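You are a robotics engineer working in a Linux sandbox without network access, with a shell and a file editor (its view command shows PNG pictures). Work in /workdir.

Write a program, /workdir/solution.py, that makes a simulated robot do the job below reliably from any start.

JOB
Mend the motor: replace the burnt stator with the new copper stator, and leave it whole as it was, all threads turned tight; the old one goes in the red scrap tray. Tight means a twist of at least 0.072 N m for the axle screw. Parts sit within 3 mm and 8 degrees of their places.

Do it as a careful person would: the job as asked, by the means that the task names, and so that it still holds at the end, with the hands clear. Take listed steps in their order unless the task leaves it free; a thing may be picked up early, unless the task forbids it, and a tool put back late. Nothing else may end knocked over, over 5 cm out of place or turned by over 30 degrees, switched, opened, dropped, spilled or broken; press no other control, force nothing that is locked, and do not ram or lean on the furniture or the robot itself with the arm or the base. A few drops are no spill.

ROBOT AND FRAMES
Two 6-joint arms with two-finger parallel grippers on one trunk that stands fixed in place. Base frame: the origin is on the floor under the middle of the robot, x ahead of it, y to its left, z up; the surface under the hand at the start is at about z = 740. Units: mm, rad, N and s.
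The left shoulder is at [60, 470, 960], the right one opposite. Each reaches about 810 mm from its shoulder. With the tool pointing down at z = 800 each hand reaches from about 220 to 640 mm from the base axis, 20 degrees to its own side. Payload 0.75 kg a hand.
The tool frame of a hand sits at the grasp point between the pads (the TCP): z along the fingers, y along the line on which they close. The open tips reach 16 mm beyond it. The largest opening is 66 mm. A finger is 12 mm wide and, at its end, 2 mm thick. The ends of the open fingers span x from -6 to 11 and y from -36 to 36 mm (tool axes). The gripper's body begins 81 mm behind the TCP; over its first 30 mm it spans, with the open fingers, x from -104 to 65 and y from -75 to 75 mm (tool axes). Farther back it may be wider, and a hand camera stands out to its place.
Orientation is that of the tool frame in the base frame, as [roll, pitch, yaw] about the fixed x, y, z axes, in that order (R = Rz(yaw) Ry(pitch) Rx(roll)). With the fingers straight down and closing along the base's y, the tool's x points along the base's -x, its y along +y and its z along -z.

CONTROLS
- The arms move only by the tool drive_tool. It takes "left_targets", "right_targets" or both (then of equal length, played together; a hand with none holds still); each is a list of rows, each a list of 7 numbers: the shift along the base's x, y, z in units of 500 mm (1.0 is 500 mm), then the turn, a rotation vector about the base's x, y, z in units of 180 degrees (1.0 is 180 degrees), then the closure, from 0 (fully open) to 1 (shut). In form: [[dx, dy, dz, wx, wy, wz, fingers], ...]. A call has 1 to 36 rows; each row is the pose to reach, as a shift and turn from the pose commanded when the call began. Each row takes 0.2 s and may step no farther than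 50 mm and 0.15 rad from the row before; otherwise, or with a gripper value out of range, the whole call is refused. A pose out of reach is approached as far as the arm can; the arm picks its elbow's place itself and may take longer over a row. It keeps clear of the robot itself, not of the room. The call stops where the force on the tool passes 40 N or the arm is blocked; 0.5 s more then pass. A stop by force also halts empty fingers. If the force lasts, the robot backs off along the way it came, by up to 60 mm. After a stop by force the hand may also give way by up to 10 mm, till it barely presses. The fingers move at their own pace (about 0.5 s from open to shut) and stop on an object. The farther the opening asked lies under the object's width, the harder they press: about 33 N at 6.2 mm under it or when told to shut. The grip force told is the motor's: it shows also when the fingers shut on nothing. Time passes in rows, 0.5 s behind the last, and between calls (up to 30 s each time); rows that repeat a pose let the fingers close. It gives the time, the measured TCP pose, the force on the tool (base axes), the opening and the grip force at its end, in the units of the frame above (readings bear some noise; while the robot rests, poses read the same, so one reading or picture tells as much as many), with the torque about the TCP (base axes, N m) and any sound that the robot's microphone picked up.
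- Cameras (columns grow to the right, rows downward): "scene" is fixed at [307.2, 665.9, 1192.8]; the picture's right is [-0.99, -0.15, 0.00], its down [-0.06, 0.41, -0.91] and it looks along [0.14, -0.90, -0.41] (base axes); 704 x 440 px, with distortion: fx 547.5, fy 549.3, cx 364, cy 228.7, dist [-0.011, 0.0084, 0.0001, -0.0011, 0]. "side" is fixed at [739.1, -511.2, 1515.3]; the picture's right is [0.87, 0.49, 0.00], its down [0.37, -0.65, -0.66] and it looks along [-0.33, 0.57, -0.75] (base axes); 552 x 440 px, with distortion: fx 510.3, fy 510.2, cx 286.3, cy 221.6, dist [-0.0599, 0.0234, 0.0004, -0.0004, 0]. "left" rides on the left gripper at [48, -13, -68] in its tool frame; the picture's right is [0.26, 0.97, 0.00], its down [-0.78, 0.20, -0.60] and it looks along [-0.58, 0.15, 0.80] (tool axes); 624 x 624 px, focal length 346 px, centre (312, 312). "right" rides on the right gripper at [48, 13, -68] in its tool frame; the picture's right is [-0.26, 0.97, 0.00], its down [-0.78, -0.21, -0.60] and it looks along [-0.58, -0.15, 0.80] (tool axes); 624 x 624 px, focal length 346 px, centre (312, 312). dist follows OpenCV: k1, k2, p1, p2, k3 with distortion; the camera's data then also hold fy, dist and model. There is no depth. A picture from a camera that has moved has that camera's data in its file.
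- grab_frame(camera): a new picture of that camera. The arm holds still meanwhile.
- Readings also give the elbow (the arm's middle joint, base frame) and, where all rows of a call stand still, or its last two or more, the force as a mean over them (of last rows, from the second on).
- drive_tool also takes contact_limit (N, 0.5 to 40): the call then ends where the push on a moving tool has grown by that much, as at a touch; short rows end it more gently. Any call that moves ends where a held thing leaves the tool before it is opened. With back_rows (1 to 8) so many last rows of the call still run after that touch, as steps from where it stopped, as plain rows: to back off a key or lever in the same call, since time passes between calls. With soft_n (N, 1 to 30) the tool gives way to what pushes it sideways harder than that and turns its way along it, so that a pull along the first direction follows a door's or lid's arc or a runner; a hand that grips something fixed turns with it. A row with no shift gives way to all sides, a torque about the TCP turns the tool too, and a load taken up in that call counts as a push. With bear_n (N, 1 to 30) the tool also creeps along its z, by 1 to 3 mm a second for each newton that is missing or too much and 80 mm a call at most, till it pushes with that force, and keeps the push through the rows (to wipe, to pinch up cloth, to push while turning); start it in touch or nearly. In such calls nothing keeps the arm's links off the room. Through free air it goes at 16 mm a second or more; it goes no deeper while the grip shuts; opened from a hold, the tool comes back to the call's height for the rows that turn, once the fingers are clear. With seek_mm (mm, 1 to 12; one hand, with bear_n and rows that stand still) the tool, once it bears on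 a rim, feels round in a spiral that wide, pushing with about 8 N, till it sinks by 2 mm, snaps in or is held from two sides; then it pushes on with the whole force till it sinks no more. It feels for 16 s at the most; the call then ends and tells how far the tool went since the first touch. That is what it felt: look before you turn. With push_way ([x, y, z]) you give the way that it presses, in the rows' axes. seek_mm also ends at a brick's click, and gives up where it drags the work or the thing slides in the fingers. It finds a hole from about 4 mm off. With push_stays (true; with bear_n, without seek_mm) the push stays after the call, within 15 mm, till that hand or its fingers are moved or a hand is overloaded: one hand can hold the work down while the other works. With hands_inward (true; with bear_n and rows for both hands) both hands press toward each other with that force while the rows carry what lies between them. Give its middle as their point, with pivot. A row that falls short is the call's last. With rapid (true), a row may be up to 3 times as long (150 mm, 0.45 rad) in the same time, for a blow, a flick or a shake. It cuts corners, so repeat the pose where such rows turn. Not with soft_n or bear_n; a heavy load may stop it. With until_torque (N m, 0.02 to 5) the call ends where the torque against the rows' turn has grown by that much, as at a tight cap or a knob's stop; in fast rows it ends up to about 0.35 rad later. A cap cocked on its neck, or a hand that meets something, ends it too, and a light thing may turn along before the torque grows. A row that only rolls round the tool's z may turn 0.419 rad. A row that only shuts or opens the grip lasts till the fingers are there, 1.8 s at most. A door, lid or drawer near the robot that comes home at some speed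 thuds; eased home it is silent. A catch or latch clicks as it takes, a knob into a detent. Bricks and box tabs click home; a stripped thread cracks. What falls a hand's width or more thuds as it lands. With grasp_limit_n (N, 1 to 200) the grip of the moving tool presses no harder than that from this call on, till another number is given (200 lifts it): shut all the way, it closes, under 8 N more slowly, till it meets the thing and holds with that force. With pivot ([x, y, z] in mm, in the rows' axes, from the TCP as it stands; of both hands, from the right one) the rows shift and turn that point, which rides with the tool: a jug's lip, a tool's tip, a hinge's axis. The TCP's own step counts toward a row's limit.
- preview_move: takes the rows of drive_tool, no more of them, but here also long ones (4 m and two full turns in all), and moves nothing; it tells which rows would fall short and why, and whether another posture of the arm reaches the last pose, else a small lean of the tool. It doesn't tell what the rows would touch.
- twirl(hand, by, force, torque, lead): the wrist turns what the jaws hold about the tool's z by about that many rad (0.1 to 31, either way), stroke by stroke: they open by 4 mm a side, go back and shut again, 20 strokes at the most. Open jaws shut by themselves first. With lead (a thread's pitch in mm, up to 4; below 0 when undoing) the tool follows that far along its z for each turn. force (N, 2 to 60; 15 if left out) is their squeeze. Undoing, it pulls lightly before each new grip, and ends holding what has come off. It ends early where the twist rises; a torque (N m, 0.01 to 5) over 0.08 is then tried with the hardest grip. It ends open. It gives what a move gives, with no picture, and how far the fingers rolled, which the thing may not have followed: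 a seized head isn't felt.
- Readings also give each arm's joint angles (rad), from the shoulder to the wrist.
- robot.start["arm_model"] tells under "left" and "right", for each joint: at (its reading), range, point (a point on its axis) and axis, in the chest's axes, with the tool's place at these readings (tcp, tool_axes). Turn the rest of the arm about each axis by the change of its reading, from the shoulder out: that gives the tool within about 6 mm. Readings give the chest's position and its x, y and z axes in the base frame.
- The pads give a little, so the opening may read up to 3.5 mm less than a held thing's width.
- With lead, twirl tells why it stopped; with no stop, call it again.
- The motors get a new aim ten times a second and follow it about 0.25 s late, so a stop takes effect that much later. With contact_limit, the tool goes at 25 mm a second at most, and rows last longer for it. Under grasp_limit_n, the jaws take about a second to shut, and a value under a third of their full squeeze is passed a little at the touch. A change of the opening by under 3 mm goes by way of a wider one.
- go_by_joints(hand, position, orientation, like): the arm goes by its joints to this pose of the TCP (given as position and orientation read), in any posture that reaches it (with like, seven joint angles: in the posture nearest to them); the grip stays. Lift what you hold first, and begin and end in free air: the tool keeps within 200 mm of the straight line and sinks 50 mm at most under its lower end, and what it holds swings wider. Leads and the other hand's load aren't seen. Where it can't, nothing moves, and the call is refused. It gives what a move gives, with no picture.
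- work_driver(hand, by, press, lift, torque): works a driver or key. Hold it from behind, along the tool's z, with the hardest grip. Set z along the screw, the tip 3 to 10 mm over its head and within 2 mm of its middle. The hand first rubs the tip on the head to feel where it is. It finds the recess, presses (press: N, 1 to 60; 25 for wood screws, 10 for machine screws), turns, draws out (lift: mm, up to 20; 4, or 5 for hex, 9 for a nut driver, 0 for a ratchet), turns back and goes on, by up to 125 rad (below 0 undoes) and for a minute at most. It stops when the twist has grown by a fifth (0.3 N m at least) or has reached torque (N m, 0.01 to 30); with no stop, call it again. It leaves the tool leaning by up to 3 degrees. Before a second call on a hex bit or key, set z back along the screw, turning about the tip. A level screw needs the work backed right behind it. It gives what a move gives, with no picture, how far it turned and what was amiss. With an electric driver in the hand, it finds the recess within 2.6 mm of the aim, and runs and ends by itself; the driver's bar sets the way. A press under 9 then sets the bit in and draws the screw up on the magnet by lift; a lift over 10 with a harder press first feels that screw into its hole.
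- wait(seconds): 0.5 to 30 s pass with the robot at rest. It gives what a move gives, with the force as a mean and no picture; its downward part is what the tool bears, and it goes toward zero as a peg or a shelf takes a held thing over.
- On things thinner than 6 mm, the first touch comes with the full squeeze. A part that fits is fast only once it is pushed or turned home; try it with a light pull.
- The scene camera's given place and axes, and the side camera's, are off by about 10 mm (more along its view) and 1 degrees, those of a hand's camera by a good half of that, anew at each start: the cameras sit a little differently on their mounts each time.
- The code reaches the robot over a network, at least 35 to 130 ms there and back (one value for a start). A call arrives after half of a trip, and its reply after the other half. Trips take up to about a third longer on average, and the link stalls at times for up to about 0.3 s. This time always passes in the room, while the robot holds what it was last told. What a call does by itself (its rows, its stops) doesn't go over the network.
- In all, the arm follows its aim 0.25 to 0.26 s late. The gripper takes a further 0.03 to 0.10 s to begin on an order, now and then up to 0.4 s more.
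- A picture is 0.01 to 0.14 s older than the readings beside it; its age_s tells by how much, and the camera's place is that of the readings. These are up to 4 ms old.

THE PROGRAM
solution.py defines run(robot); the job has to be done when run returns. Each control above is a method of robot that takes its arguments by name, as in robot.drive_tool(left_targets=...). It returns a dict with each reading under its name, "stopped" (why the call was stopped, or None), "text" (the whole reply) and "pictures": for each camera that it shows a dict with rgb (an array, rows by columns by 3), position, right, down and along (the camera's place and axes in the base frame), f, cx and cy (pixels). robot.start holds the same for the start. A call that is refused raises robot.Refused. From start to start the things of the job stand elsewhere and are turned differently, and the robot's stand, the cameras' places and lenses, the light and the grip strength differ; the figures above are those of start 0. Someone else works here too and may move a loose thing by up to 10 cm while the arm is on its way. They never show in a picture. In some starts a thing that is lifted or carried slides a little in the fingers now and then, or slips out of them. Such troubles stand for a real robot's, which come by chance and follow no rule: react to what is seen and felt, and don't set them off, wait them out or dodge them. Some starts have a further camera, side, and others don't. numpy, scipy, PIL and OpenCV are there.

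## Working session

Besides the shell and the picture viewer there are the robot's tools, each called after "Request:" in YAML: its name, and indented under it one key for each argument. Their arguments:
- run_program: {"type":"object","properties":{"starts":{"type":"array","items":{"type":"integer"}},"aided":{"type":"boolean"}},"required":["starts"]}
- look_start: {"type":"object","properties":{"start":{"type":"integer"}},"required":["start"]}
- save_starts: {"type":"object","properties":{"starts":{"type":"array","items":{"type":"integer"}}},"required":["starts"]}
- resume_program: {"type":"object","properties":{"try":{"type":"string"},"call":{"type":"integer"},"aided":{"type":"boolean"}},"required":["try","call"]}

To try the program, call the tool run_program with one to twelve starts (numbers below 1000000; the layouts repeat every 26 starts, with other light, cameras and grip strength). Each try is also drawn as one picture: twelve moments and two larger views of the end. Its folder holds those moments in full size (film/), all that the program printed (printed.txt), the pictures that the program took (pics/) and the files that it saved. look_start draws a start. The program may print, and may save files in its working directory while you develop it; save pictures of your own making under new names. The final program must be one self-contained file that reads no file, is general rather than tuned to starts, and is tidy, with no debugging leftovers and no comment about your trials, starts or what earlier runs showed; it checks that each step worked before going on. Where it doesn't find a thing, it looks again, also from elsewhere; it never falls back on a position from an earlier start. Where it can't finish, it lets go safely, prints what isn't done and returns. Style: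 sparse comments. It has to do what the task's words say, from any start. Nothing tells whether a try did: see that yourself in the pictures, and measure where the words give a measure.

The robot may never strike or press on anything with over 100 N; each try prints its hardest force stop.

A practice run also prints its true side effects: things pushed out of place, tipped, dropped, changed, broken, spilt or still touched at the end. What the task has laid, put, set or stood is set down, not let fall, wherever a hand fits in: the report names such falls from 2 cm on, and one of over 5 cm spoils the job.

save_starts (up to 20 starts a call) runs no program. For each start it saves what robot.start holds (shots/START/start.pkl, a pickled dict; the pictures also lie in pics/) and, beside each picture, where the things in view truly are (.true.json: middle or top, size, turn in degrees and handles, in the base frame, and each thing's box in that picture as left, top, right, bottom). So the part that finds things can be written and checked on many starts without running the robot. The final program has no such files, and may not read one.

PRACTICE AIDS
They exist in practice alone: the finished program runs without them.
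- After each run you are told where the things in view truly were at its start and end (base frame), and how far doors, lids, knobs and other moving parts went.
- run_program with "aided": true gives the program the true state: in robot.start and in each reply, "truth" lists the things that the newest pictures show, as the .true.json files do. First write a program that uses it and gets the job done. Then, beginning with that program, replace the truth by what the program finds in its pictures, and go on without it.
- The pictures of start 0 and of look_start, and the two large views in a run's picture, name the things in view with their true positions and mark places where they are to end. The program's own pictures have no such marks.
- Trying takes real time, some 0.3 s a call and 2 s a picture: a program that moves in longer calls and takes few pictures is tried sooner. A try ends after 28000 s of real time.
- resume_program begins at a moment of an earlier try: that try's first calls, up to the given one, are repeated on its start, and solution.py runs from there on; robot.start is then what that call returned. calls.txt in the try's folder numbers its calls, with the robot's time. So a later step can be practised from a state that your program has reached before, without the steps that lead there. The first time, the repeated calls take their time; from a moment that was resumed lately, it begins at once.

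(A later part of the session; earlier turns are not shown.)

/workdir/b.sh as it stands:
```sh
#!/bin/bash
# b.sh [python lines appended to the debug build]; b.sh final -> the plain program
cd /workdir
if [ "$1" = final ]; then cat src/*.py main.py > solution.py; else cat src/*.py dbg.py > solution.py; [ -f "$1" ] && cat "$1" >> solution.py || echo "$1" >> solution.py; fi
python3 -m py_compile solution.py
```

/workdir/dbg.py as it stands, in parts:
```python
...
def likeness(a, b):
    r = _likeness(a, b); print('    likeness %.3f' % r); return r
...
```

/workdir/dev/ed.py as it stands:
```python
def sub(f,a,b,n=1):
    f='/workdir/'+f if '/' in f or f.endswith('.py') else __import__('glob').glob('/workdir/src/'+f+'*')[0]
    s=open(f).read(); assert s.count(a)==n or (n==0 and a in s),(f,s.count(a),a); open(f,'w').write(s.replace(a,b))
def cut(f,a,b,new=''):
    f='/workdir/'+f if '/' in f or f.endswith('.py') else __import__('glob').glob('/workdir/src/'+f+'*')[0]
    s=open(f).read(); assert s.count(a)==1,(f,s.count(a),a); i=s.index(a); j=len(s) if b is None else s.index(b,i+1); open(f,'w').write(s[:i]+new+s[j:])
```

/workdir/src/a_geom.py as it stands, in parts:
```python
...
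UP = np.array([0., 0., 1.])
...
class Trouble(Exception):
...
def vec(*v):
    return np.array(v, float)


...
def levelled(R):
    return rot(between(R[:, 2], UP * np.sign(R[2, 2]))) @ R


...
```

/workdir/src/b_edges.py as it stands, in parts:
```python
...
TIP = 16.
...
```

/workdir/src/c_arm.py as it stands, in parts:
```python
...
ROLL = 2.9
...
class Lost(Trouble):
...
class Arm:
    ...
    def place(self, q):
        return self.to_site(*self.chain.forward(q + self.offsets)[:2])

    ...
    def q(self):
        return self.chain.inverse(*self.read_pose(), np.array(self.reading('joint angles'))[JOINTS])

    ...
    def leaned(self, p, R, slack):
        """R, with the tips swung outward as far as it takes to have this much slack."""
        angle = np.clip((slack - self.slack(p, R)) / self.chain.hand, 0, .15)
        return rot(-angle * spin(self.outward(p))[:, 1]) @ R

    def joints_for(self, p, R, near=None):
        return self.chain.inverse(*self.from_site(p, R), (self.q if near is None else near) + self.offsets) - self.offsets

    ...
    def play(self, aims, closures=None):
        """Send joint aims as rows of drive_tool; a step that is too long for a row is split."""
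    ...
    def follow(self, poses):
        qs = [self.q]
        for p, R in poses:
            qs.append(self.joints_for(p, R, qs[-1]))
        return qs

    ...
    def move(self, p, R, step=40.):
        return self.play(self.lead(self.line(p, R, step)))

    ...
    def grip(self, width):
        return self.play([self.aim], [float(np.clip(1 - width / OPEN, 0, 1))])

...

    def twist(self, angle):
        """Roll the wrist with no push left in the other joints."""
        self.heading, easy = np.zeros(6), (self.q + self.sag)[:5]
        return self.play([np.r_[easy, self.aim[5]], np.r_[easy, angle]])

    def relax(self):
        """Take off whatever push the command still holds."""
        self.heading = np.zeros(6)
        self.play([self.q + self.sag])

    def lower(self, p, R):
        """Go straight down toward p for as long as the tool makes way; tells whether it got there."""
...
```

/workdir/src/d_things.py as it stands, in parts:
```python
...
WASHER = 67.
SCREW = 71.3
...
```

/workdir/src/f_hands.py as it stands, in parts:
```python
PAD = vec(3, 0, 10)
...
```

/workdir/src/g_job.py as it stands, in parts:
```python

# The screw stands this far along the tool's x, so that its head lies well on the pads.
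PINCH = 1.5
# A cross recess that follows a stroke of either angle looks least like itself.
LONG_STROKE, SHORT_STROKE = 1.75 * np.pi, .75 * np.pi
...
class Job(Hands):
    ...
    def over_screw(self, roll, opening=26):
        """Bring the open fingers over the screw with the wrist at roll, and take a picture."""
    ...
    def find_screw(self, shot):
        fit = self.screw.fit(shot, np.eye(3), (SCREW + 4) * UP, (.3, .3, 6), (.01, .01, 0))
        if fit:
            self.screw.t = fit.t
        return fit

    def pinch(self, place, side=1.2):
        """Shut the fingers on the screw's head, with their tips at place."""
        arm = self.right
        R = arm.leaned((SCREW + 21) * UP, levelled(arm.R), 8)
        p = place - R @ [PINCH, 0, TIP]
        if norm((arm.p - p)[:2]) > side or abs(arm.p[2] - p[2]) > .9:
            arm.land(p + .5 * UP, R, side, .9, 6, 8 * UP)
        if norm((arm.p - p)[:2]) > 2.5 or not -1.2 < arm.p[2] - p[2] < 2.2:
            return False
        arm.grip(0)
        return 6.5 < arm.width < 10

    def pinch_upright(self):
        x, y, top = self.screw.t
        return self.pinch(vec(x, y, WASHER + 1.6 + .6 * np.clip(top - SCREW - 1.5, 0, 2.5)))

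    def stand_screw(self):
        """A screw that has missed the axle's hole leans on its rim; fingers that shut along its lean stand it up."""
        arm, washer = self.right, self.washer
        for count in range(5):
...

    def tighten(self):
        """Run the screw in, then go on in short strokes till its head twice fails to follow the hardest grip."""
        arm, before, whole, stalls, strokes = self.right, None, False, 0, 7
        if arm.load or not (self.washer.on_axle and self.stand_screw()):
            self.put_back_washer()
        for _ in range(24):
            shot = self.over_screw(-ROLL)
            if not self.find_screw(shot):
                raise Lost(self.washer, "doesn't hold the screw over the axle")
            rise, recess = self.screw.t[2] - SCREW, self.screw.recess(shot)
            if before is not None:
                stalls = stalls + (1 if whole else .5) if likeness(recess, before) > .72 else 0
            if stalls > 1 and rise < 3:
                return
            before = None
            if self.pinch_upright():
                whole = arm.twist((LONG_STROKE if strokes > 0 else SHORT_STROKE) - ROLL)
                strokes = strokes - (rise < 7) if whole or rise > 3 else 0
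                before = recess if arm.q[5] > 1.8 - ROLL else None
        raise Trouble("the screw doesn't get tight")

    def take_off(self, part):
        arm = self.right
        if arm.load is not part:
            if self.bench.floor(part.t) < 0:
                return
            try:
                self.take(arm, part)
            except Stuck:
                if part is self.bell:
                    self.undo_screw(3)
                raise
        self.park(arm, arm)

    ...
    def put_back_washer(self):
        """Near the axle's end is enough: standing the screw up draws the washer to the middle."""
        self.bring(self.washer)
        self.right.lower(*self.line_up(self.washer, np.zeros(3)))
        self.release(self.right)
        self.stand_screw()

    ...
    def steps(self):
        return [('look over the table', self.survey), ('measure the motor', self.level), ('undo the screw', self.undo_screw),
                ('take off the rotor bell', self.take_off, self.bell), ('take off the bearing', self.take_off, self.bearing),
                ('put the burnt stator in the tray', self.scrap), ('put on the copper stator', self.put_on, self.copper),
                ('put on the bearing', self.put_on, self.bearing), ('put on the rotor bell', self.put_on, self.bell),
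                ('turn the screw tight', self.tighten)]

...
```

```bash
cd /workdir && cp -r src dev/src_070 && python3 - <<'E'
exec(open('/workdir/dev/ed.py').read())
sub('c', '''    def twist(self, angle):
        """Roll the wrist with no push left in the other joints."""
        self.heading, easy = np.zeros(6), (self.q + self.sag)[:5]
        return self.play([np.r_[easy, self.aim[5]], np.r_[easy, angle]])
''', '''    def twist(self, angle, press=0.):
        """Roll the wrist with no push left in the other joints, but for an aim that lies press mm lower."""
        self.heading, easy = np.zeros(6), (self.joints_for(self.p - press * UP, self.R) + self.sag)[:5]
        return self.play([np.r_[easy, self.aim[5]], np.r_[easy, angle]])
''')
sub('g', '''    def pinch(self, place, side=1.2):
        """Shut the fingers on the screw's head, with their tips at place."""
        arm = self.right
        R = arm.leaned((SCREW + 21) * UP, levelled(arm.R), 8)
        p = place - R @ [PINCH, 0, TIP]
''', '''    def pinch(self, place, side=1.2, deep=False):
        """Shut the fingers on the screw's head, with their tips at place or, if deep, lowered from there onto the washer."""
        arm = self.right
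        R = arm.leaned((SCREW + 21) * UP, levelled(arm.R), 8)
        p = place - R @ [PAD[0] if deep else PINCH, 0, TIP]
''')
sub('g', '''            return False
        arm.grip(0)
        return 6.5 < arm.width < 10

    def pinch_upright(self):
        x, y, top = self.screw.t
        return self.pinch(vec(x, y, WASHER + 1.6 + .6 * np.clip(top - SCREW - 1.5, 0, 2.5)))
''', '''            return False
        if deep:
            arm.grip(13.5)
            arm.move(p - 4.5 * UP, R, step=2)
        arm.grip(0)
        return 6.5 < arm.width < 10

    def pinch_upright(self, deep=False):
        x, y, top = self.screw.t
        return self.pinch(vec(x, y, WASHER + 1.6 + .6 * np.clip(top - SCREW - 1.5, 0, 2.5)), deep=deep)
''')
s = open('/workdir/src/g_job.py').read()
a, b = s.index('    def tighten(self):'), s.index('    def take_off(self, part):')
s = s[:a] + '''    def see_head(self):
        """How far the screw's head stands over its seat, and the look of its recess."""
        shot = self.over_screw(-ROLL)
        if not self.find_screw(shot):
            raise Lost(self.washer, "doesn't hold the screw over the axle")
        return self.screw.t[2] - SCREW, self.screw.recess(shot)

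    def run_in(self, strokes=7):
        arm = self.right
        if arm.load or not (self.washer.on_axle and self.stand_screw()):
            self.put_back_washer()
        for _ in range(3 * strokes):
            rise = self.see_head()[0]
            if strokes <= 0 and rise < 3:
                return
            if self.pinch_upright():
                strokes = strokes - (rise < 7) if arm.twist(LONG_STROKE - ROLL) or rise > 3 else 0
        raise Trouble("the screw doesn't go in")

    def tighten(self):
        """Short strokes with the whole height of the head in the hardest grip, till it has thrice failed to follow."""
        arm, stalls, recess = self.right, 0, self.see_head()[1]
        for _ in range(20):
            whole = self.pinch_upright(deep=True) and arm.twist(SHORT_STROKE - ROLL, press=4)
            rolled = arm.q[5] > 1.8 - ROLL
            arm.relax()
            before, (rise, recess) = recess, self.see_head()
            if rolled:
                stalls = stalls + (1 if whole else .5) if likeness(recess, before) > .72 else 0
            if stalls > 2 and rise < 3:
                return
        raise Trouble("the screw doesn't get tight")

''' + s[b:]
open('/workdir/src/g_job.py', 'w').write(s)
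sub('g', "                ('turn the screw tight', self.tighten)]", "                ('turn the screw in', self.run_in), ('turn the screw tight', self.tighten)]")
sub('g', "# A cross recess that follows a stroke of either angle looks least like itself.", "# A cross recess that follows the short stroke looks least like itself.")
sub('g', "# The screw stands this far along the tool's x, so that its head lies well on the pads.", "# In long strokes the screw stands this far along the tool's x: on the pads, yet near the wrist's axis.")
E
./b.sh "MAX_CALLS=1000" && diff dev/src_070/g_job.py src/g_job.py | head -120; sed -n '200,330p' runs/071_start264/out.txt | cut -c1-190
```

```text
3c3
< # The screw stands this far along the tool's x, so that its head lies well on the pads.
---
> # In long strokes the screw stands this far along the tool's x: on the pads, yet near the wrist's axis.
5c5
< # A cross recess that follows a stroke of either angle looks least like itself.
---
> # A cross recess that follows the short stroke looks least like itself.
107,108c107,108
<     def pinch(self, place, side=1.2):
<         """Shut the fingers on the screw's head, with their tips at place."""
---
>     def pinch(self, place, side=1.2, deep=False):
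>         """Shut the fingers on the screw's head, with their tips at place or, if deep, lowered from there onto the washer."""
111c111
<         p = place - R @ [PINCH, 0, TIP]
---
>         p = place - R @ [PAD[0] if deep else PINCH, 0, TIP]
115a116,118
>         if deep:
>             arm.grip(13.5)
>             arm.move(p - 4.5 * UP, R, step=2)
119c122
<     def pinch_upright(self):
---
>     def pinch_upright(self, deep=False):
121c124
<         return self.pinch(vec(x, y, WASHER + 1.6 + .6 * np.clip(top - SCREW - 1.5, 0, 2.5)))
---
>         return self.pinch(vec(x, y, WASHER + 1.6 + .6 * np.clip(top - SCREW - 1.5, 0, 2.5)), deep=deep)
151,153c154,162
<     def tighten(self):
<         """Run the screw in, then go on in short strokes till its head twice fails to follow the hardest grip."""
<         arm, before, whole, stalls, strokes = self.right, None, False, 0, 7
---
>     def see_head(self):
>         """How far the screw's head stands over its seat, and the look of its recess."""
>         shot = self.over_screw(-ROLL)
>         if not self.find_screw(shot):
>             raise Lost(self.washer, "doesn't hold the screw over the axle")
>         return self.screw.t[2] - SCREW, self.screw.recess(shot)
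> 
>     def run_in(self, strokes=7):
>         arm = self.right
156,163c165,167
<         for _ in range(24):
<             shot = self.over_screw(-ROLL)
<             if not self.find_screw(shot):
<                 raise Lost(self.washer, "doesn't hold the screw over the axle")
<             rise, recess = self.screw.t[2] - SCREW, self.screw.recess(shot)
<             if before is not None:
<                 stalls = stalls + (1 if whole else .5) if likeness(recess, before) > .72 else 0
<             if stalls > 1 and rise < 3:
---
>         for _ in range(3 * strokes):
>             rise = self.see_head()[0]
>             if strokes <= 0 and rise < 3:
165d168
<             before = None
167,169c170,184
<                 whole = arm.twist((LONG_STROKE if strokes > 0 else SHORT_STROKE) - ROLL)
<                 strokes = strokes - (rise < 7) if whole or rise > 3 else 0
<                 before = recess if arm.q[5] > 1.8 - ROLL else None
---
>                 strokes = strokes - (rise < 7) if arm.twist(LONG_STROKE - ROLL) or rise > 3 else 0
>         raise Trouble("the screw doesn't go in")
> 
>     def tighten(self):
>         """Short strokes with the whole height of the head in the hardest grip, till it has thrice failed to follow."""
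>         arm, stalls, recess = self.right, 0, self.see_head()[1]
>         for _ in range(20):
>             whole = self.pinch_upright(deep=True) and arm.twist(SHORT_STROKE - ROLL, press=4)
>             rolled = arm.q[5] > 1.8 - ROLL
>             arm.relax()
>             before, (rise, recess) = recess, self.see_head()
>             if rolled:
>                 stalls = stalls + (1 if whole else .5) if likeness(recess, before) > .72 else 0
>             if stalls > 2 and rise < 3:
>                 return
321c336
<                 ('turn the screw tight', self.tighten)]
---
>                 ('turn the screw in', self.run_in), ('turn the screw tight', self.tighten)]
      #216 fit bearing m0.97 s0.96 n98 [ 1.57 -0.29 89.95] d [ 0.04  0.01 -0.07] [0.2 0.1] y-0.1 TRUE [ 2. -1. 85.] y-93 t1 (0)
      held [ 3.05 -0.2   5.38] [-0.6  0.1] w 21.3
      shift [-0.21  0.17 -0.  ]
      land True 3 at [ 2.49  1.75 81.38] miss [0.3  0.2  0.82] [ 0.1 -0.   0.1] sag [  2. -23.  -3.  -2.  -2.   4.]
      #220 fit bearing m0.96 s0.91 n93 [ 0.28  0.19 76.87] d [-0.03 -0.01  0.05] [-0.   0.1] y0.1 TRUE [ 1. -1. 71.] y-93 t0 (0)
      #220 fit bearing m0.96 s0.91 n93 [ 0.27  0.18 76.87] d [-0. -0. -0.] [0.1 0. ] y0.1 TRUE [ 1. -1. 71.] y-93 t0 (0)
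      held [ 3.08 -0.21  5.33] [-0.5  0.2] w 21.3
      shift [ 0.09  0.21 -0.  ]
    lower False 2 [ 2.7   0.41 17.67] F [0.6, -0.2, 11.3]
      land True 2 at [ 2.52  1.76 81.34] miss [ 0.   -0.13  0.98] [ 0.3 -0.2 -0. ] sag [  2. -22.  -5.  -2.  -1.   4.]
      #226 fit bearing m0.89 s0.85 n83 [-0.17 -0.14 77.96] d [-0.2  -0.04  0.99] [-2.3  4.6] y-0.1 TRUE [ 0.  0. 72.] y-106 t5 (0)
      held [ 3.26 -0.15  4.33] [-0.8  5.7] w 20.2
      shift [-0.05 -0.16 -0.  ]
      land True 2 at [ 2.33  1.6  80.63] miss [ 0.16 -0.26 -0.17] [ 0.1 -0.   0.2] sag [  2. -22.  -5.  -2.  -0.   5.]
      #229 fit bearing m0.91 s0.90 n88 [ 0.14 -0.25 75.74] d [-0.03  0.01 -0.08] [ 0.6 -0.5] y0.2 TRUE [ 1. -1. 70.] y-106 t1 (0)
      #229 fit bearing m0.91 s0.86 n84 [ 0.14 -0.25 75.81] d [ 0.   -0.    0.06] [ 0.2 -0. ] y0.2 TRUE [ 1. -1. 70.] y-106 t1 (0)
      held [ 3.27 -0.12  4.35] [-0.8  5.6] w 20.2
      shift [-0.23  0.36 -0.  ]
    lower False 2 [ 0.48  0.56 17.2 ] F [-1.5, -1.2, 12.5]
      land True 1 at [ 2.35  1.59 80.64] miss [0.16 0.49 1.21] [ 0.2 -0.2  0. ] sag [  1. -21.  -6.  -2.   0.   5.]
      #234 fit bearing m0.85 s0.88 n85 [ 0.17  0.58 77.96] d [-0.01  0.08  0.76] [-2.2  3.9] y-0.1 TRUE [ 0.  0. 72.] y-105 t4 (0)
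      held [ 3.17 -0.06  3.59] [-0.9 10.3] w 20.1
      shift [-0.15 -0.07 -0.  ]
      land True 1 at [ 2.07  1.35 80.1 ] miss [-0.2   0.42  0.49] [ 0.1  0.  -0. ] sag [  1. -21.  -6.  -3.   0.   5.]
      #236 fit bearing m0.82 s0.89 n86 [-0.23  0.42 76.55] d [-0.03 -0.    0.06] [-0.1  0.2] y-0.0 TRUE [ 0.  0. 70.] y-105 t1 (0)
      #236 fit bearing m0.82 s0.91 n88 [-0.23  0.41 76.53] d [ 0.   -0.01 -0.01] [0.1 0.1] y-0.0 TRUE [ 0.  0. 70.] y-105 t1 (0)
      held [ 3.19 -0.05  3.54] [-0.9 10.4] w 20.1
      shift [-0.08 -0.08 -0.  ]
    lower False 4 [-0.02 -0.04  2.57] F [-6.7, -4.0, 17.6]
      land True 2 at [ 2.7   1.36 80.05] miss [-0.35  0.27 -0.18] [-0.1 -0.2 -0.1] sag [  1. -21.  -6.  -1.   0.   3.]
      #244 fit bearing m0.80 s0.86 n83 [ 0.27  0.3  75.8 ] d [ 0.02  0.03 -0.02] [-0.1 -0. ] y-0.1 TRUE [ 1.  0. 70.] y-105 t1 (0)
      #244 fit bearing m0.80 s0.87 n84 [ 0.28  0.3  75.79] d [ 0.   -0.   -0.01] [-0.1 -0.1] y-0.1 TRUE [ 1.  0. 70.] y-105 t1 (0)
      held [ 3.16 -0.04  3.57] [-0.9 10.4] w 20.1
      shift [ 0.17 -0.08 -0.  ]
    lower False 4 [-0.66  0.48  2.65] F [-7.5, -4.0, 17.2]
      land True 1 at [ 2.08  1.93 80.08] miss [-0.2 -0.2 -0.1] [-0.1  0.3  0.1] sag [  1. -21.  -5.  -2.  -1.   3.]
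      #251 fit bearing m0.85 s0.88 n85 [-0.27  0.36 75.99] d [-0.05 -0.03  0.08] [-0.2  0.3] y0.0 TRUE [ 0.  0. 70.] y-105 t1 (0)
      #251 fit bearing m0.85 s0.89 n86 [-0.27  0.36 75.99] d [-0. -0. -0.] [-0.1  0.3] y0.0 TRUE [ 0.  0. 70.] y-105 t1 (0)
      held [ 3.21 -0.05  3.48] [-0.9 10.4] w 20.1
      shift [-0.07  0.3  -0.  ]
    lower False 3 [-0.14 -0.86  2.83] F [-6.5, -4.6, 15.4]
      land True 2 at [ 1.53  1.37 80.  ] miss [-0.09  0.07  0.77] [-0.2  0.   0.2] sag [  1. -20.  -6.  -2.  -1.   5.]
      #258 fit bearing m0.84 s0.88 n85 [-0.7   0.06 76.79] d [-0.02  0.01  0.01] [-0.3  0.2] y0.2 TRUE [ 0.  0. 71.] y-105 t1 (0)
      #258 fit bearing m0.84 s0.88 n85 [-0.7   0.05 76.78] d [-0.   -0.   -0.01] [-0.2  0. ] y0.2 TRUE [ 0.  0. 71.] y-105 t1 (0)
      held [ 3.23 -0.03  3.47] [-0.9 10.5] w 20.1
      shift [ 0.19 -0.32 -0.  ]
    lower False 4 [0.55 0.16 2.73] F [-8.3, -4.4, 17.0]
      land True 1 at [ 2.15  0.76 80.  ] miss [ 0.31 -0.03  0.28] [-0.1 -0.2 -0. ] sag [  1. -20.  -6.  -1.  -1.   4.]
      #265 fit bearing m0.83 s0.87 n84 [ 0.4  -0.59 76.2 ] d [ 0.08  0.05 -0.08] [-0.2 -0.2] y-0.0 TRUE [ 1. -1. 70.] y-105 t1 (0)
      #265 fit bearing m0.82 s0.87 n84 [ 0.4  -0.59 76.2 ] d [ 0. -0. -0.] [-0.1 -0.2] y-0.0 TRUE [ 1. -1. 70.] y-105 t1 (0)
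      held [ 3.15 -0.03  3.57] [-0.8 10.5] w 20.1
      shift [-0.41  0.01 -0.  ]
      land True 1 at [ 2.07  0.71 80.08] miss [ 0.11  0.32 -0.5 ] [-0.1 -0.  -0.1] sag [  1. -21.  -6.  -1.  -1.   3.]
      #267 fit bearing m0.85 s0.82 n80 [ 0.01 -0.31 75.62] d [-0.1  -0.03  0.12] [-0.3  0.2] y-0.2 TRUE [ 0.  0. 70.] y-105 t1 (0)
      #267 fit bearing m0.84 s0.84 n81 [ 0.02 -0.32 75.6 ] d [ 0.01 -0.01 -0.02] [-0.1 -0. ] y-0.2 TRUE [ 0.  0. 70.] y-105 t1 (0)
      held [ 3.23 -0.02  3.45] [-0.8 10.6] w 20.1
      shift [ 0.32 -0.13 -0.  ]
    lower False 4 [-0.16  1.01  2.66] F [-6.1, -3.1, 18.2]
the bearing doesn't go on the axle; trying again
      #274 fit bearing m0.81 s0.88 n86 [ -1.77  -2.84 126.48] d [ 0.22  0.1  -0.26] [-0.7  0.7] y0.1 TRUE [ -1.  -4. 121.] y-105 t1 (0)
      #274 fit bearing m0.81 s0.85 n83 [ -1.76  -2.84 126.48] d [ 0.01  0.   -0.  ] [-0.7  0.8] y0.1 TRUE [ -1.  -4. 121.] y-105 t1 (0)
      held [ 3.02 -0.04  3.75] [-0.8 10.6] w 20.1
    #275 travel right 1 [ 2.  1. 94.] yaw 30 lean 11 miss [-1.  1. -0.]
      #276 fit bearing m0.83 s0.82 n80 [-1.3   0.62 90.08] d [-0.11 -0.02  0.08] [0.  0.8] y-0.3 TRUE [-1.  0. 84.] y-105 t1 (0)
      #276 fit bearing m0.82 s0.80 n78 [-1.32  0.6  90.1 ] d [-0.02 -0.02  0.02] [0.2 0.3] y-0.3 TRUE [-1.  0. 84.] y-105 t1 (0)
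      held [ 3.14 -0.02  3.63] [-0.8 10.7] w 20.1
      shift [-0.05  0.07 -0.  ]
      land True 1 at [ 2.05  1.28 80.15] miss [ 0.47 -0.3   0.35] [-0.  -0.2 -0. ] sag [  1. -20.  -6.  -0.   0.   3.]
      #278 fit bearing m0.80 s0.87 n84 [ 0.49 -0.31 76.38] d [-0.   -0.01  0.05] [-0.2 -0.2] y-0.0 TRUE [ 1. -1. 70.] y-105 t1 (0)
      #278 fit bearing m0.80 s0.86 n83 [ 0.48 -0.32 76.39] d [-0.01 -0.01  0.  ] [-0.1 -0.2] y-0.0 TRUE [ 1. -1. 70.] y-105 t1 (0)
      held [ 3.14 -0.03  3.58] [-0.8 10.7] w 20.1
      shift [ 0.02  0.1  -0.  ]
    lower False 3 [-0.21  0.08  2.86] F [-7.9, -3.9, 14.6]
      land True 1 at [ 2.05  1.29 80.1 ] miss [0.05 0.2  0.61] [0.1 0.1 0.1] sag [  1. -20.  -6.  -1.  -0.   4.]
      #284 fit bearing m0.80 s0.86 n83 [-0.    0.2  76.66] d [-0.05 -0.01  0.05] [0.1 0. ] y0.1 TRUE [ 1. -1. 70.] y-105 t1 (0)
      #284 fit bearing m0.80 s0.85 n82 [-0.01  0.2  76.67] d [-0.01  0.    0.01] [0.  0.1] y0.1 TRUE [ 1. -1. 70.] y-105 t1 (0)
      held [ 3.18 -0.01  3.51] [-0.8 10.7] w 20.1
      shift [-0.17  0.25  0.  ]
    lower False 4 [ 0.09 -0.17  2.6 ] F [-6.4, -4.4, 16.9]
      land True 2 at [ 2.1   1.3  80.04] miss [-0.25  0.25  0.56] [ 0.   0.1 -0.3] sag [  1. -21.  -5.  -2.  -3.   2.]
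      #292 fit bearing m0.80 s0.84 n81 [-0.31  0.25 76.63] d [-0.05 -0.02  0.06] [-0.2  0.1] y-0.3 TRUE [ 0.  0. 70.] y-105 t1 (0)
      #292 fit bearing m0.81 s0.84 n81 [-0.32  0.24 76.65] d [-0.02 -0.01  0.02] [-0.   0.1] y-0.3 TRUE [ 0.  0. 70.] y-105 t1 (0)
      held [3.23 0.   3.42] [-0.7 10.7] w 20.1
      shift [ 0.15 -0.35 -0.  ]
      land True 1 at [ 2.16  1.32 79.96] miss [ 0.36 -0.14 -0.14] [ 0.1 -0.   0.2] sag [  1. -21.  -5.  -2.  -3.   4.]
      #294 fit bearing m0.82 s0.85 n82 [ 0.44 -0.11 75.77] d [ 0.08  0.03 -0.08] [ 0.  -0.1] y0.2 TRUE [ 1. -1. 69.] y-105 t1 (0)
      #294 fit bearing m0.83 s0.85 n82 [ 0.44 -0.11 75.78] d [-0. -0.  0.] [ 0.1 -0. ] y0.2 TRUE [ 1. -1. 69.] y-105 t1 (0)
      held [ 3.16 -0.01  3.51] [-0.7 10.7] w 20.1
      shift [ 0.16 -0.   -0.  ]
    lower False 2 [ 3.82  0.59 19.09] F [-5.5, -4.0, 11.8]
      land True 1 at [ 2.69  1.3  80.03] miss [0.37 0.09 0.38] [ 0.1 -0.1  0.1] sag [  1. -21.  -5.  -2.  -2.   4.]
      #299 fit bearing m0.79 s0.88 n84 [ 0.98  0.11 76.81] d [-0.01  0.02  0.43] [-0.7  1.5] y0.1 TRUE [ 2.  0. 70.] y-105 t2 (0)
      #299 fit bearing m0.80 s0.84 n81 [ 1.03  0.07 76.55] d [ 0.05 -0.04 -0.26] [ 0. -0.] y0.2 TRUE [ 2.  0. 70.] y-105 t2 (0)
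      held [ 3.1  -0.05  3.34] [-0.7 10.8] w 20.1
      shift [ 0.03  0.08 -0.  ]
    lower False 2 [ 3.44  0.79 19.07] F [-4.1, -2.0, 13.4]
      land True 5 at [ 2.04  1.91 79.86] miss [-0.3  -0.01 -0.24] [ 0.2 -0.1  0.2] sag [  0. -20.  -8.  -1.   1.   4.]
      #308 fit bearing m0.77 s0.84 n81 [-0.3   0.65 76.04] d [-0.02  0.05  0.29] [-0.9  1.7] y0.1 TRUE [ 1.  0. 70.] y-104 t2 (0)
      #308 fit bearing m0.79 s0.79 n77 [-0.2   0.63 75.73] d [ 0.1  -0.02 -0.31] [0.1 0.1] y0.1 TRUE [ 1.  0. 70.] y-104 t2 (0)
      held [ 3.02 -0.07  3.38] [-0.7 11. ] w 20.1
      shift [-0.45  0.02 -0.  ]
    lower False 4 [ 0.46 -0.6   2.77] F [-6.9, -3.7, 20.4]
      land True 3 at [ 1.34  1.28 79.89] miss [-0.15 -0.37 -0.18] [ 0.   0.3 -0.2] sag [  1. -20.  -7.  -2.   0.   4.]
      #317 fit bearing m0.69 s0.87 n84 [-0.87 -0.34 76.11] d [-0.09  0.03  0.28] [-0.8  1.9] y-0.2 TRUE [ 0. -1. 70.] y-105 t2 (0)
      #317 fit bearing m0.69 s0.81 n79 [-0.78 -0.35 75.83] d [ 0.09 -0.01 -0.28] [-0.1  0.5] y-0.2 TRUE [ 0. -1. 70.] y-105 t2 (0)
      held [ 3.   -0.06  3.38] [-0.7 11.2] w 20.1
      shift [0.33 0.14 0.  ]
      land True 2 at [ 1.32  1.25 79.9 ] miss [0.07 0.58 0.04] [ 0.4  0.  -0.2] sag [  1. -20.  -7.  -3.   0.   3.]
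      #320 fit bearing m0.77 s0.85 n82 [-0.68  0.6  76.38] d [-0.14 -0.01  0.35] [-0.6  1.6] y-0.3 TRUE [ 0.  0. 70.] y-105 t1 (0)
      #320 fit bearing m0.79 s0.81 n79 [-0.56  0.59 76.06] d [ 0.12 -0.01 -0.32] [0.3 0.2] y-0.3 TRUE [ 0.  0. 70.] y-105 t1 (0)
      held [ 3.03 -0.07  3.35] [-0.7 11.4] w 20.1
      shift [ 0.1  0.  -0. ]
    lower False 4 [ 0.48 -0.07  2.7 ] F [-9.2, -5.2, 20.1]
      land True 1 at [ 1.93  0.67 79.88] miss [-0.24  0.05  0.65] [ 0.1 -0.1  0. ] sag [  1. -19.  -8.  -3.   1.   3.]
      #327 fit bearing m0.77 s0.89 n85 [-0.36 -0.52 76.93] d [-0.12  0.02  0.28] [-0.6  1.1] y-0.0 TRUE [ 0. -1. 71.] y-105 t1 (0)
      #327 fit bearing m0.79 s0.82 n80 [-0.28 -0.54 76.71] d [ 0.07 -0.02 -0.21] [ 0.1 -0. ] y-0.0 TRUE [ 0. -1. 71.] y-105 t1 (0)
      held [ 3.06 -0.05  3.28] [-0.7 11.5] w 20.1
      shift [-0.06 -0.23 -0.  ]
    lower False 4 [-0.09  0.66  2.87] F [-7.6, -4.5, 19.1]
the bearing doesn't go on the axle; trying again
      #334 fit bearing m0.86 s0.88 n85 [ -1.42  -3.21 125.54] d [0.14 0.07 0.03] [-1.5  1.8] y-0.3 TRUE [ -1.  -4. 120.] y-105 t2 (0)
      #334 fit bearing m0.86 s0.82 n80 [ -1.44  -3.24 125.46] d [-0.02 -0.02 -0.07] [-1.   0.7] y-0.3 TRUE [ -1.  -4. 120.] y-105 t2 (0)
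      held [ 2.94 -0.06  3.34] [-0.8 11.6] w 20.1
    spot right 0.95 [-104.   32.  -10.]
    #335 travel right 1 [-102.   33.   45.] yaw 30 lean 12 miss [0. 2. 2.]
      #336 fit bearing m0.79 s0.86 n83 [-103.74   34.12   43.2 ] d [ 0.1   0.06 -0.02] [-0.5  0.9] y-0.3 TRUE [-103.   34.   37.] y-105 t1 (0)
      #336 fit bearing m0.79 s0.80 n78 [-103.73   34.09   43.09] d [ 0.01 -0.03 -0.11] [ 0.1 -0. ] y-0.3 TRUE [-103.   34.   37.] y-105 t1 (0)
      held [ 2.86 -0.08  3.49] [-0.8 11.7] w 20.1
      land True 1 at [-102.23   33.18   15.03] miss [0.35 0.77 1.26] [ 0.2 -0.1  0. ] sag [  0. -21.  -6.  -2.   1.   2.]
    #338 release at [-100.83   34.51    3.94] F [-6.2, -6.0, 13.6]
      #342 fit bearing m0.94 s0.98 n123 [-100.05   34.52    0.18] d [ 0.4   0.43 -0.82] [-0.1  0.2] y-0.5 TRUE [-100.   34.   -5.] y-105 t0 (0)
```

Request:
run_program:
  starts: [262,263,264,265,266,267,268,269]
  aided: true

```text
start 262: the program ran to its end; ended at 74 s after 48 calls; force stops 0; side effects: lm screw is still touched; picture: runs/073_start262/film.png
truly, at the start (base frame, mm): copper stator middle [527.0, -3.0, 754.0], turned 79.0 degrees; ball bearing middle [465.0, -50.0, 798.0], turned -90.0 degrees; rotor bell middle [465.0, -50.0, 792.0], turned -90.0 degrees; brass cup washer middle [465.0, -50.0, 812.0], turned -90.0 degrees; axle screw middle [465.0, -50.0, 811.0], turned -90.0 degrees; burnt stator middle [465.0, -50.0, 784.0], turned -90.0 degrees; scrap top [350.0, 138.0, 744.0], turned -114.0 degrees; red scrap tray middle [350.0, 138.0, 756.0], turned -114.0 degrees; yellow screwdriver middle [415.0, -273.0, 824.0], turned -61.0 degrees; stator holder middle [480.0, 165.0, 749.0], turned -90.0 degrees; screwdriver holder middle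 [405.0, -256.0, 768.0], turned -61.0 degrees
truly, at the end (base frame, mm): copper stator middle [527.0, -3.0, 754.0], turned 79.0 degrees; ball bearing middle [465.0, -50.0, 798.0], turned -90.0 degrees; rotor bell middle [465.0, -50.0, 792.0], turned -90.0 degrees; brass cup washer middle [465.0, -50.0, 812.0], turned -90.0 degrees; axle screw middle [465.0, -50.0, 811.0], turned -90.0 degrees; burnt stator middle [465.0, -50.0, 784.0], turned -90.0 degrees; scrap top [350.0, 138.0, 744.0], turned -114.0 degrees; yellow screwdriver middle [415.0, -273.0, 824.0], turned -61.0 degrees; screwdriver holder middle [405.0, -256.0, 768.0], turned -61.0 degrees; stator holder middle [480.0, 165.0, 749.0], turned -90.0 degrees; red scrap tray middle [350.0, 138.0, 756.0], turned -114.0 degrees; motor leaflet middle [730.0, -150.0, 873.0], turned -102.0 degrees

start 263: the program ran to its end; ended at 73 s after 48 calls; force stops 0; side effects: lm screw is still touched; picture: runs/073_start263/film.png
truly, at the start (base frame, mm): copper stator middle [378.0, -125.0, 759.0], turned 11.0 degrees; ball bearing middle [415.0, -150.0, 798.0], turned -90.0 degrees; rotor bell middle [415.0, -150.0, 792.0], turned -90.0 degrees; brass cup washer middle [415.0, -150.0, 812.0], turned -90.0 degrees; axle screw middle [415.0, -150.0, 811.0], turned -90.0 degrees; burnt stator middle [415.0, -150.0, 784.0], turned -90.0 degrees; scrap top [321.0, -13.0, 744.0], turned -86.0 degrees; yellow screwdriver middle [366.0, -374.0, 824.0], turned -128.0 degrees; screwdriver holder middle [379.0, -358.0, 768.0], turned -128.0 degrees; red scrap tray middle [321.0, -13.0, 756.0], turned -86.0 degrees; stator holder middle [430.0, 65.0, 749.0], turned -90.0 degrees;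 motor leaflet middle [674.0, -211.0, 873.0], turned -97.0 degrees
truly, at the end (base frame, mm): copper stator middle [378.0, -125.0, 759.0], turned 11.0 degrees; ball bearing middle [415.0, -150.0, 798.0], turned -90.0 degrees; rotor bell middle [415.0, -150.0, 792.0], turned -90.0 degrees; brass cup washer middle [415.0, -150.0, 812.0], turned -90.0 degrees; axle screw middle [415.0, -150.0, 811.0], turned -90.0 degrees; burnt stator middle [415.0, -150.0, 784.0], turned -90.0 degrees; scrap top [321.0, -13.0, 744.0], turned -86.0 degrees; red scrap tray middle [321.0, -13.0, 756.0], turned -86.0 degrees; yellow screwdriver middle [366.0, -374.0, 824.0], turned -128.0 degrees; screwdriver holder middle [379.0, -358.0, 768.0], turned -128.0 degrees; stator holder middle [430.0, 65.0, 749.0], turned -90.0 degrees; motor leaflet middle [674.0, -211.0, 873.0], turned -97.0 degrees

start 264: the program ran to its end; ended at 70 s after 46 calls; force stops 0; side effects: lm screw is still touched; picture: runs/073_start264/film.png
truly, at the start (base frame, mm): copper stator middle [389.0, -235.0, 749.0], turned -105.0 degrees; ball bearing middle [515.0, -200.0, 798.0], turned -90.0 degrees; rotor bell middle [515.0, -200.0, 792.0], turned -90.0 degrees; brass cup washer middle [515.0, -200.0, 812.0], turned -90.0 degrees; burnt stator middle [515.0, -200.0, 784.0], turned -90.0 degrees; scrap top [396.0, 90.0, 744.0], turned -111.0 degrees; red scrap tray middle [396.0, 90.0, 756.0], turned -111.0 degrees; yellow screwdriver middle [495.0, -416.0, 824.0], turned -123.0 degrees; stator holder middle [530.0, 15.0, 749.0], turned -90.0 degrees; screwdriver holder middle [506.0, -399.0, 768.0], turned -123.0 degrees; motor leaflet middle [760.0, -281.0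, 873.0], turned -74.0 degrees
truly, at the end (base frame, mm): copper stator middle [389.0, -235.0, 749.0], turned -105.0 degrees; ball bearing middle [515.0, -200.0, 798.0], turned -90.0 degrees; rotor bell middle [515.0, -200.0, 792.0], turned -90.0 degrees; brass cup washer middle [515.0, -200.0, 812.0], turned -90.0 degrees; axle screw middle [515.0, -200.0, 811.0], turned -90.0 degrees; burnt stator middle [515.0, -200.0, 784.0], turned -90.0 degrees; yellow screwdriver middle [495.0, -416.0, 824.0], turned -123.0 degrees; screwdriver holder middle [506.0, -399.0, 768.0], turned -123.0 degrees; stator holder middle [530.0, 15.0, 749.0], turned -90.0 degrees; motor leaflet middle [760.0, -281.0, 873.0], turned -74.0 degrees; red scrap tray middle [396.0, 90.0, 756.0], turned -111.0 degrees

start 265: the program ran to its end; ended at 76 s after 48 calls; force stops 0; side effects: lm screw is still touched; picture: runs/073_start265/film.png
truly, at the start (base frame, mm): copper stator middle [475.0, -102.0, 759.0], turned -109.0 degrees; ball bearing middle [515.0, -100.0, 798.0], turned -90.0 degrees; rotor bell middle [515.0, -100.0, 792.0], turned -90.0 degrees; brass cup washer middle [515.0, -100.0, 812.0], turned -90.0 degrees; axle screw middle [515.0, -100.0, 811.0], turned -90.0 degrees; burnt stator middle [515.0, -100.0, 784.0], turned -90.0 degrees; scrap top [381.0, 55.0, 744.0], turned -81.0 degrees; red scrap tray middle [381.0, 55.0, 756.0], turned -81.0 degrees; yellow screwdriver middle [440.0, -221.0, 824.0], turned -54.0 degrees; stator holder middle [530.0, 115.0, 749.0], turned -90.0 degrees; screwdriver holder middle [428.0, -205.0, 768.0], turned -54.0 degrees
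truly, at the end (base frame, mm): copper stator middle [475.0, -102.0, 759.0], turned -109.0 degrees; ball bearing middle [515.0, -100.0, 798.0], turned -90.0 degrees; rotor bell middle [515.0, -100.0, 792.0], turned -90.0 degrees; brass cup washer middle [515.0, -100.0, 812.0], turned -90.0 degrees; axle screw middle [515.0, -100.0, 811.0], turned -90.0 degrees; burnt stator middle [515.0, -100.0, 784.0], turned -90.0 degrees; scrap top [381.0, 55.0, 744.0], turned -81.0 degrees; yellow screwdriver middle [440.0, -221.0, 824.0], turned -54.0 degrees; screwdriver holder middle [428.0, -205.0, 768.0], turned -54.0 degrees; red scrap tray middle [381.0, 55.0, 756.0], turned -81.0 degrees; stator holder middle [530.0, 115.0, 749.0], turned -90.0 degrees; motor leaflet middle [747.0, -31.0, 873.0], turned -108.0 degrees

start 266: the program ran to its end; ended at 76 s after 50 calls; force stops 0; side effects: none; picture: runs/073_start266/film.png
truly, at the start (base frame, mm): copper stator middle [540.0, -235.0, 749.0], turned 57.0 degrees; ball bearing middle [515.0, -100.0, 798.0], turned -90.0 degrees; rotor bell middle [515.0, -100.0, 792.0], turned -90.0 degrees; brass cup washer middle [515.0, -100.0, 812.0], turned -90.0 degrees; axle screw middle [515.0, -100.0, 811.0], turned -90.0 degrees; burnt stator middle [515.0, -100.0, 784.0], turned -90.0 degrees; scrap top [412.0, 165.0, 744.0], turned -80.0 degrees; red scrap tray middle [412.0, 165.0, 756.0], turned -80.0 degrees; stator holder middle [530.0, 115.0, 749.0], turned -90.0 degrees; yellow screwdriver middle [605.0, -389.0, 824.0], turned -66.0 degrees
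truly, at the end (base frame, mm): copper stator middle [540.0, -235.0, 749.0], turned 57.0 degrees; ball bearing middle [515.0, -100.0, 798.0], turned -90.0 degrees; rotor bell middle [515.0, -100.0, 792.0], turned -90.0 degrees; brass cup washer middle [515.0, -100.0, 812.0], turned -90.0 degrees; axle screw middle [515.0, -100.0, 811.0], turned -90.0 degrees; burnt stator middle [515.0, -100.0, 784.0], turned -90.0 degrees; scrap top [412.0, 165.0, 744.0], turned -80.0 degrees; stator holder middle [530.0, 115.0, 749.0], turned -90.0 degrees; motor leaflet middle [773.0, -152.0, 873.0], turned -89.0 degrees; red scrap tray middle [412.0, 165.0, 756.0], turned -80.0 degrees; yellow screwdriver middle [605.0, -389.0, 824.0], turned -66.0 degrees; screwdriver holder middle [597.0, -371.0, 768.0], turned -66.0 degrees

start 267: the program ran to its end; ended at 66 s after 42 calls; force stops 0; side effects: lm screw is still touched; picture: runs/073_start267/film.png
truly, at the start (base frame, mm): copper stator middle [399.0, -210.0, 749.0], turned 122.0 degrees; ball bearing middle [465.0, -150.0, 798.0], turned -90.0 degrees; rotor bell middle [465.0, -150.0, 792.0], turned -90.0 degrees; brass cup washer middle [465.0, -150.0, 812.0], turned -90.0 degrees; axle screw middle [465.0, -150.0, 811.0], turned -90.0 degrees; burnt stator middle [465.0, -150.0, 784.0], turned -90.0 degrees; scrap top [364.0, 79.0, 744.0], turned -71.0 degrees; red scrap tray middle [364.0, 79.0, 756.0], turned -71.0 degrees; stator holder middle [480.0, 65.0, 749.0], turned -90.0 degrees; yellow screwdriver middle [532.0, -371.0, 824.0], turned -72.0 degrees; screwdriver holder middle [526.0, -352.0, 768.0], turned -72.0 degrees
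truly, at the end (base frame, mm): copper stator middle [399.0, -210.0, 749.0], turned 122.0 degrees; ball bearing middle [465.0, -150.0, 798.0], turned -90.0 degrees; rotor bell middle [465.0, -150.0, 792.0], turned -90.0 degrees; brass cup washer middle [465.0, -150.0, 812.0], turned -90.0 degrees; axle screw middle [465.0, -150.0, 811.0], turned -90.0 degrees; burnt stator middle [465.0, -150.0, 784.0], turned -90.0 degrees; scrap top [364.0, 79.0, 744.0], turned -71.0 degrees; yellow screwdriver middle [532.0, -371.0, 824.0], turned -72.0 degrees; screwdriver holder middle [526.0, -352.0, 768.0], turned -72.0 degrees; stator holder middle [480.0, 65.0, 749.0], turned -90.0 degrees; motor leaflet middle [724.0, -210.0, 873.0], turned -80.0 degrees; red scrap tray middle [364.0, 79.0, 756.0], turned -71.0 degrees

start 268: the program ran to its end; ended at 79 s after 50 calls; force stops 0; side effects: lm screw is still touched; picture: runs/073_start268/film.png
truly, at the start (base frame, mm): copper stator middle [567.0, -31.0, 755.0], turned 7.0 degrees; ball bearing middle [565.0, -200.0, 798.0], turned -90.0 degrees; rotor bell middle [565.0, -200.0, 792.0], turned -90.0 degrees; brass cup washer middle [565.0, -200.0, 812.0], turned -90.0 degrees; axle screw middle [565.0, -200.0, 811.0], turned -90.0 degrees; burnt stator middle [565.0, -200.0, 784.0], turned -90.0 degrees; scrap top [450.0, -39.0, 744.0], turned -104.0 degrees; yellow screwdriver middle [576.0, -375.0, 824.0], turned -91.0 degrees; red scrap tray middle [450.0, -39.0, 756.0], turned -104.0 degrees; screwdriver holder middle [576.0, -355.0, 768.0], turned -91.0 degrees; stator holder middle [587.0, 19.0, 749.0], turned -79.0 degrees
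truly, at the end (base frame, mm): copper stator middle [567.0, -31.0, 755.0], turned 7.0 degrees; ball bearing middle [565.0, -200.0, 798.0], turned -90.0 degrees; rotor bell middle [565.0, -200.0, 792.0], turned -90.0 degrees; brass cup washer middle [565.0, -200.0, 812.0], turned -90.0 degrees; axle screw middle [565.0, -200.0, 811.0], turned -90.0 degrees; burnt stator middle [565.0, -200.0, 784.0], turned -90.0 degrees; scrap top [450.0, -39.0, 744.0], turned -104.0 degrees; yellow screwdriver middle [576.0, -375.0, 824.0], turned -91.0 degrees; screwdriver holder middle [576.0, -355.0, 768.0], turned -91.0 degrees; motor leaflet middle [740.0, -70.0, 873.0], turned -90.0 degrees; red scrap tray middle [450.0, -39.0, 756.0], turned -104.0 degrees; stator holder middle [587.0, 19.0, 749.0], turned -79.0 degrees

start 269: the program ran to its end; ended at 75 s after 50 calls; force stops 0; side effects: lm washer is still touched; lm screw is still touched; picture: runs/073_start269/film.png
truly, at the start (base frame, mm): copper stator middle [328.0, -88.0, 749.0], turned -114.0 degrees; ball bearing middle [465.0, -100.0, 798.0], turned -90.0 degrees; rotor bell middle [465.0, -100.0, 792.0], turned -90.0 degrees; brass cup washer middle [465.0, -100.0, 812.0], turned -90.0 degrees; axle screw middle [465.0, -100.0, 811.0], turned -90.0 degrees; burnt stator middle [465.0, -100.0, 784.0], turned -90.0 degrees; scrap top [318.0, 120.0, 744.0], turned -87.0 degrees; yellow screwdriver middle [461.0, -319.0, 824.0], turned -90.0 degrees; red scrap tray middle [318.0, 120.0, 756.0], turned -87.0 degrees; screwdriver holder middle [461.0, -299.0, 768.0], turned -90.0 degrees; stator holder middle [480.0, 115.0, 749.0], turned -90.0 degrees; motor leaflet middle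 [759.0, -191.0, 873.0], turned -98.0 degrees
truly, at the end (base frame, mm): copper stator middle [328.0, -88.0, 749.0], turned -114.0 degrees; ball bearing middle [465.0, -100.0, 798.0], turned -90.0 degrees; rotor bell middle [465.0, -100.0, 792.0], turned -90.0 degrees; brass cup washer middle [465.0, -100.0, 812.0], turned -90.0 degrees; axle screw middle [465.0, -100.0, 811.0], turned -90.0 degrees; burnt stator middle [465.0, -100.0, 784.0], turned -90.0 degrees; scrap top [318.0, 120.0, 744.0], turned -87.0 degrees; yellow screwdriver middle [461.0, -319.0, 824.0], turned -90.0 degrees; screwdriver holder middle [461.0, -299.0, 768.0], turned -90.0 degrees; stator holder middle [480.0, 115.0, 749.0], turned -90.0 degrees; red scrap tray middle [318.0, 120.0, 756.0], turned -87.0 degrees; motor leaflet middle [759.0, -191.0, 873.0], turned -98.0 degrees
```

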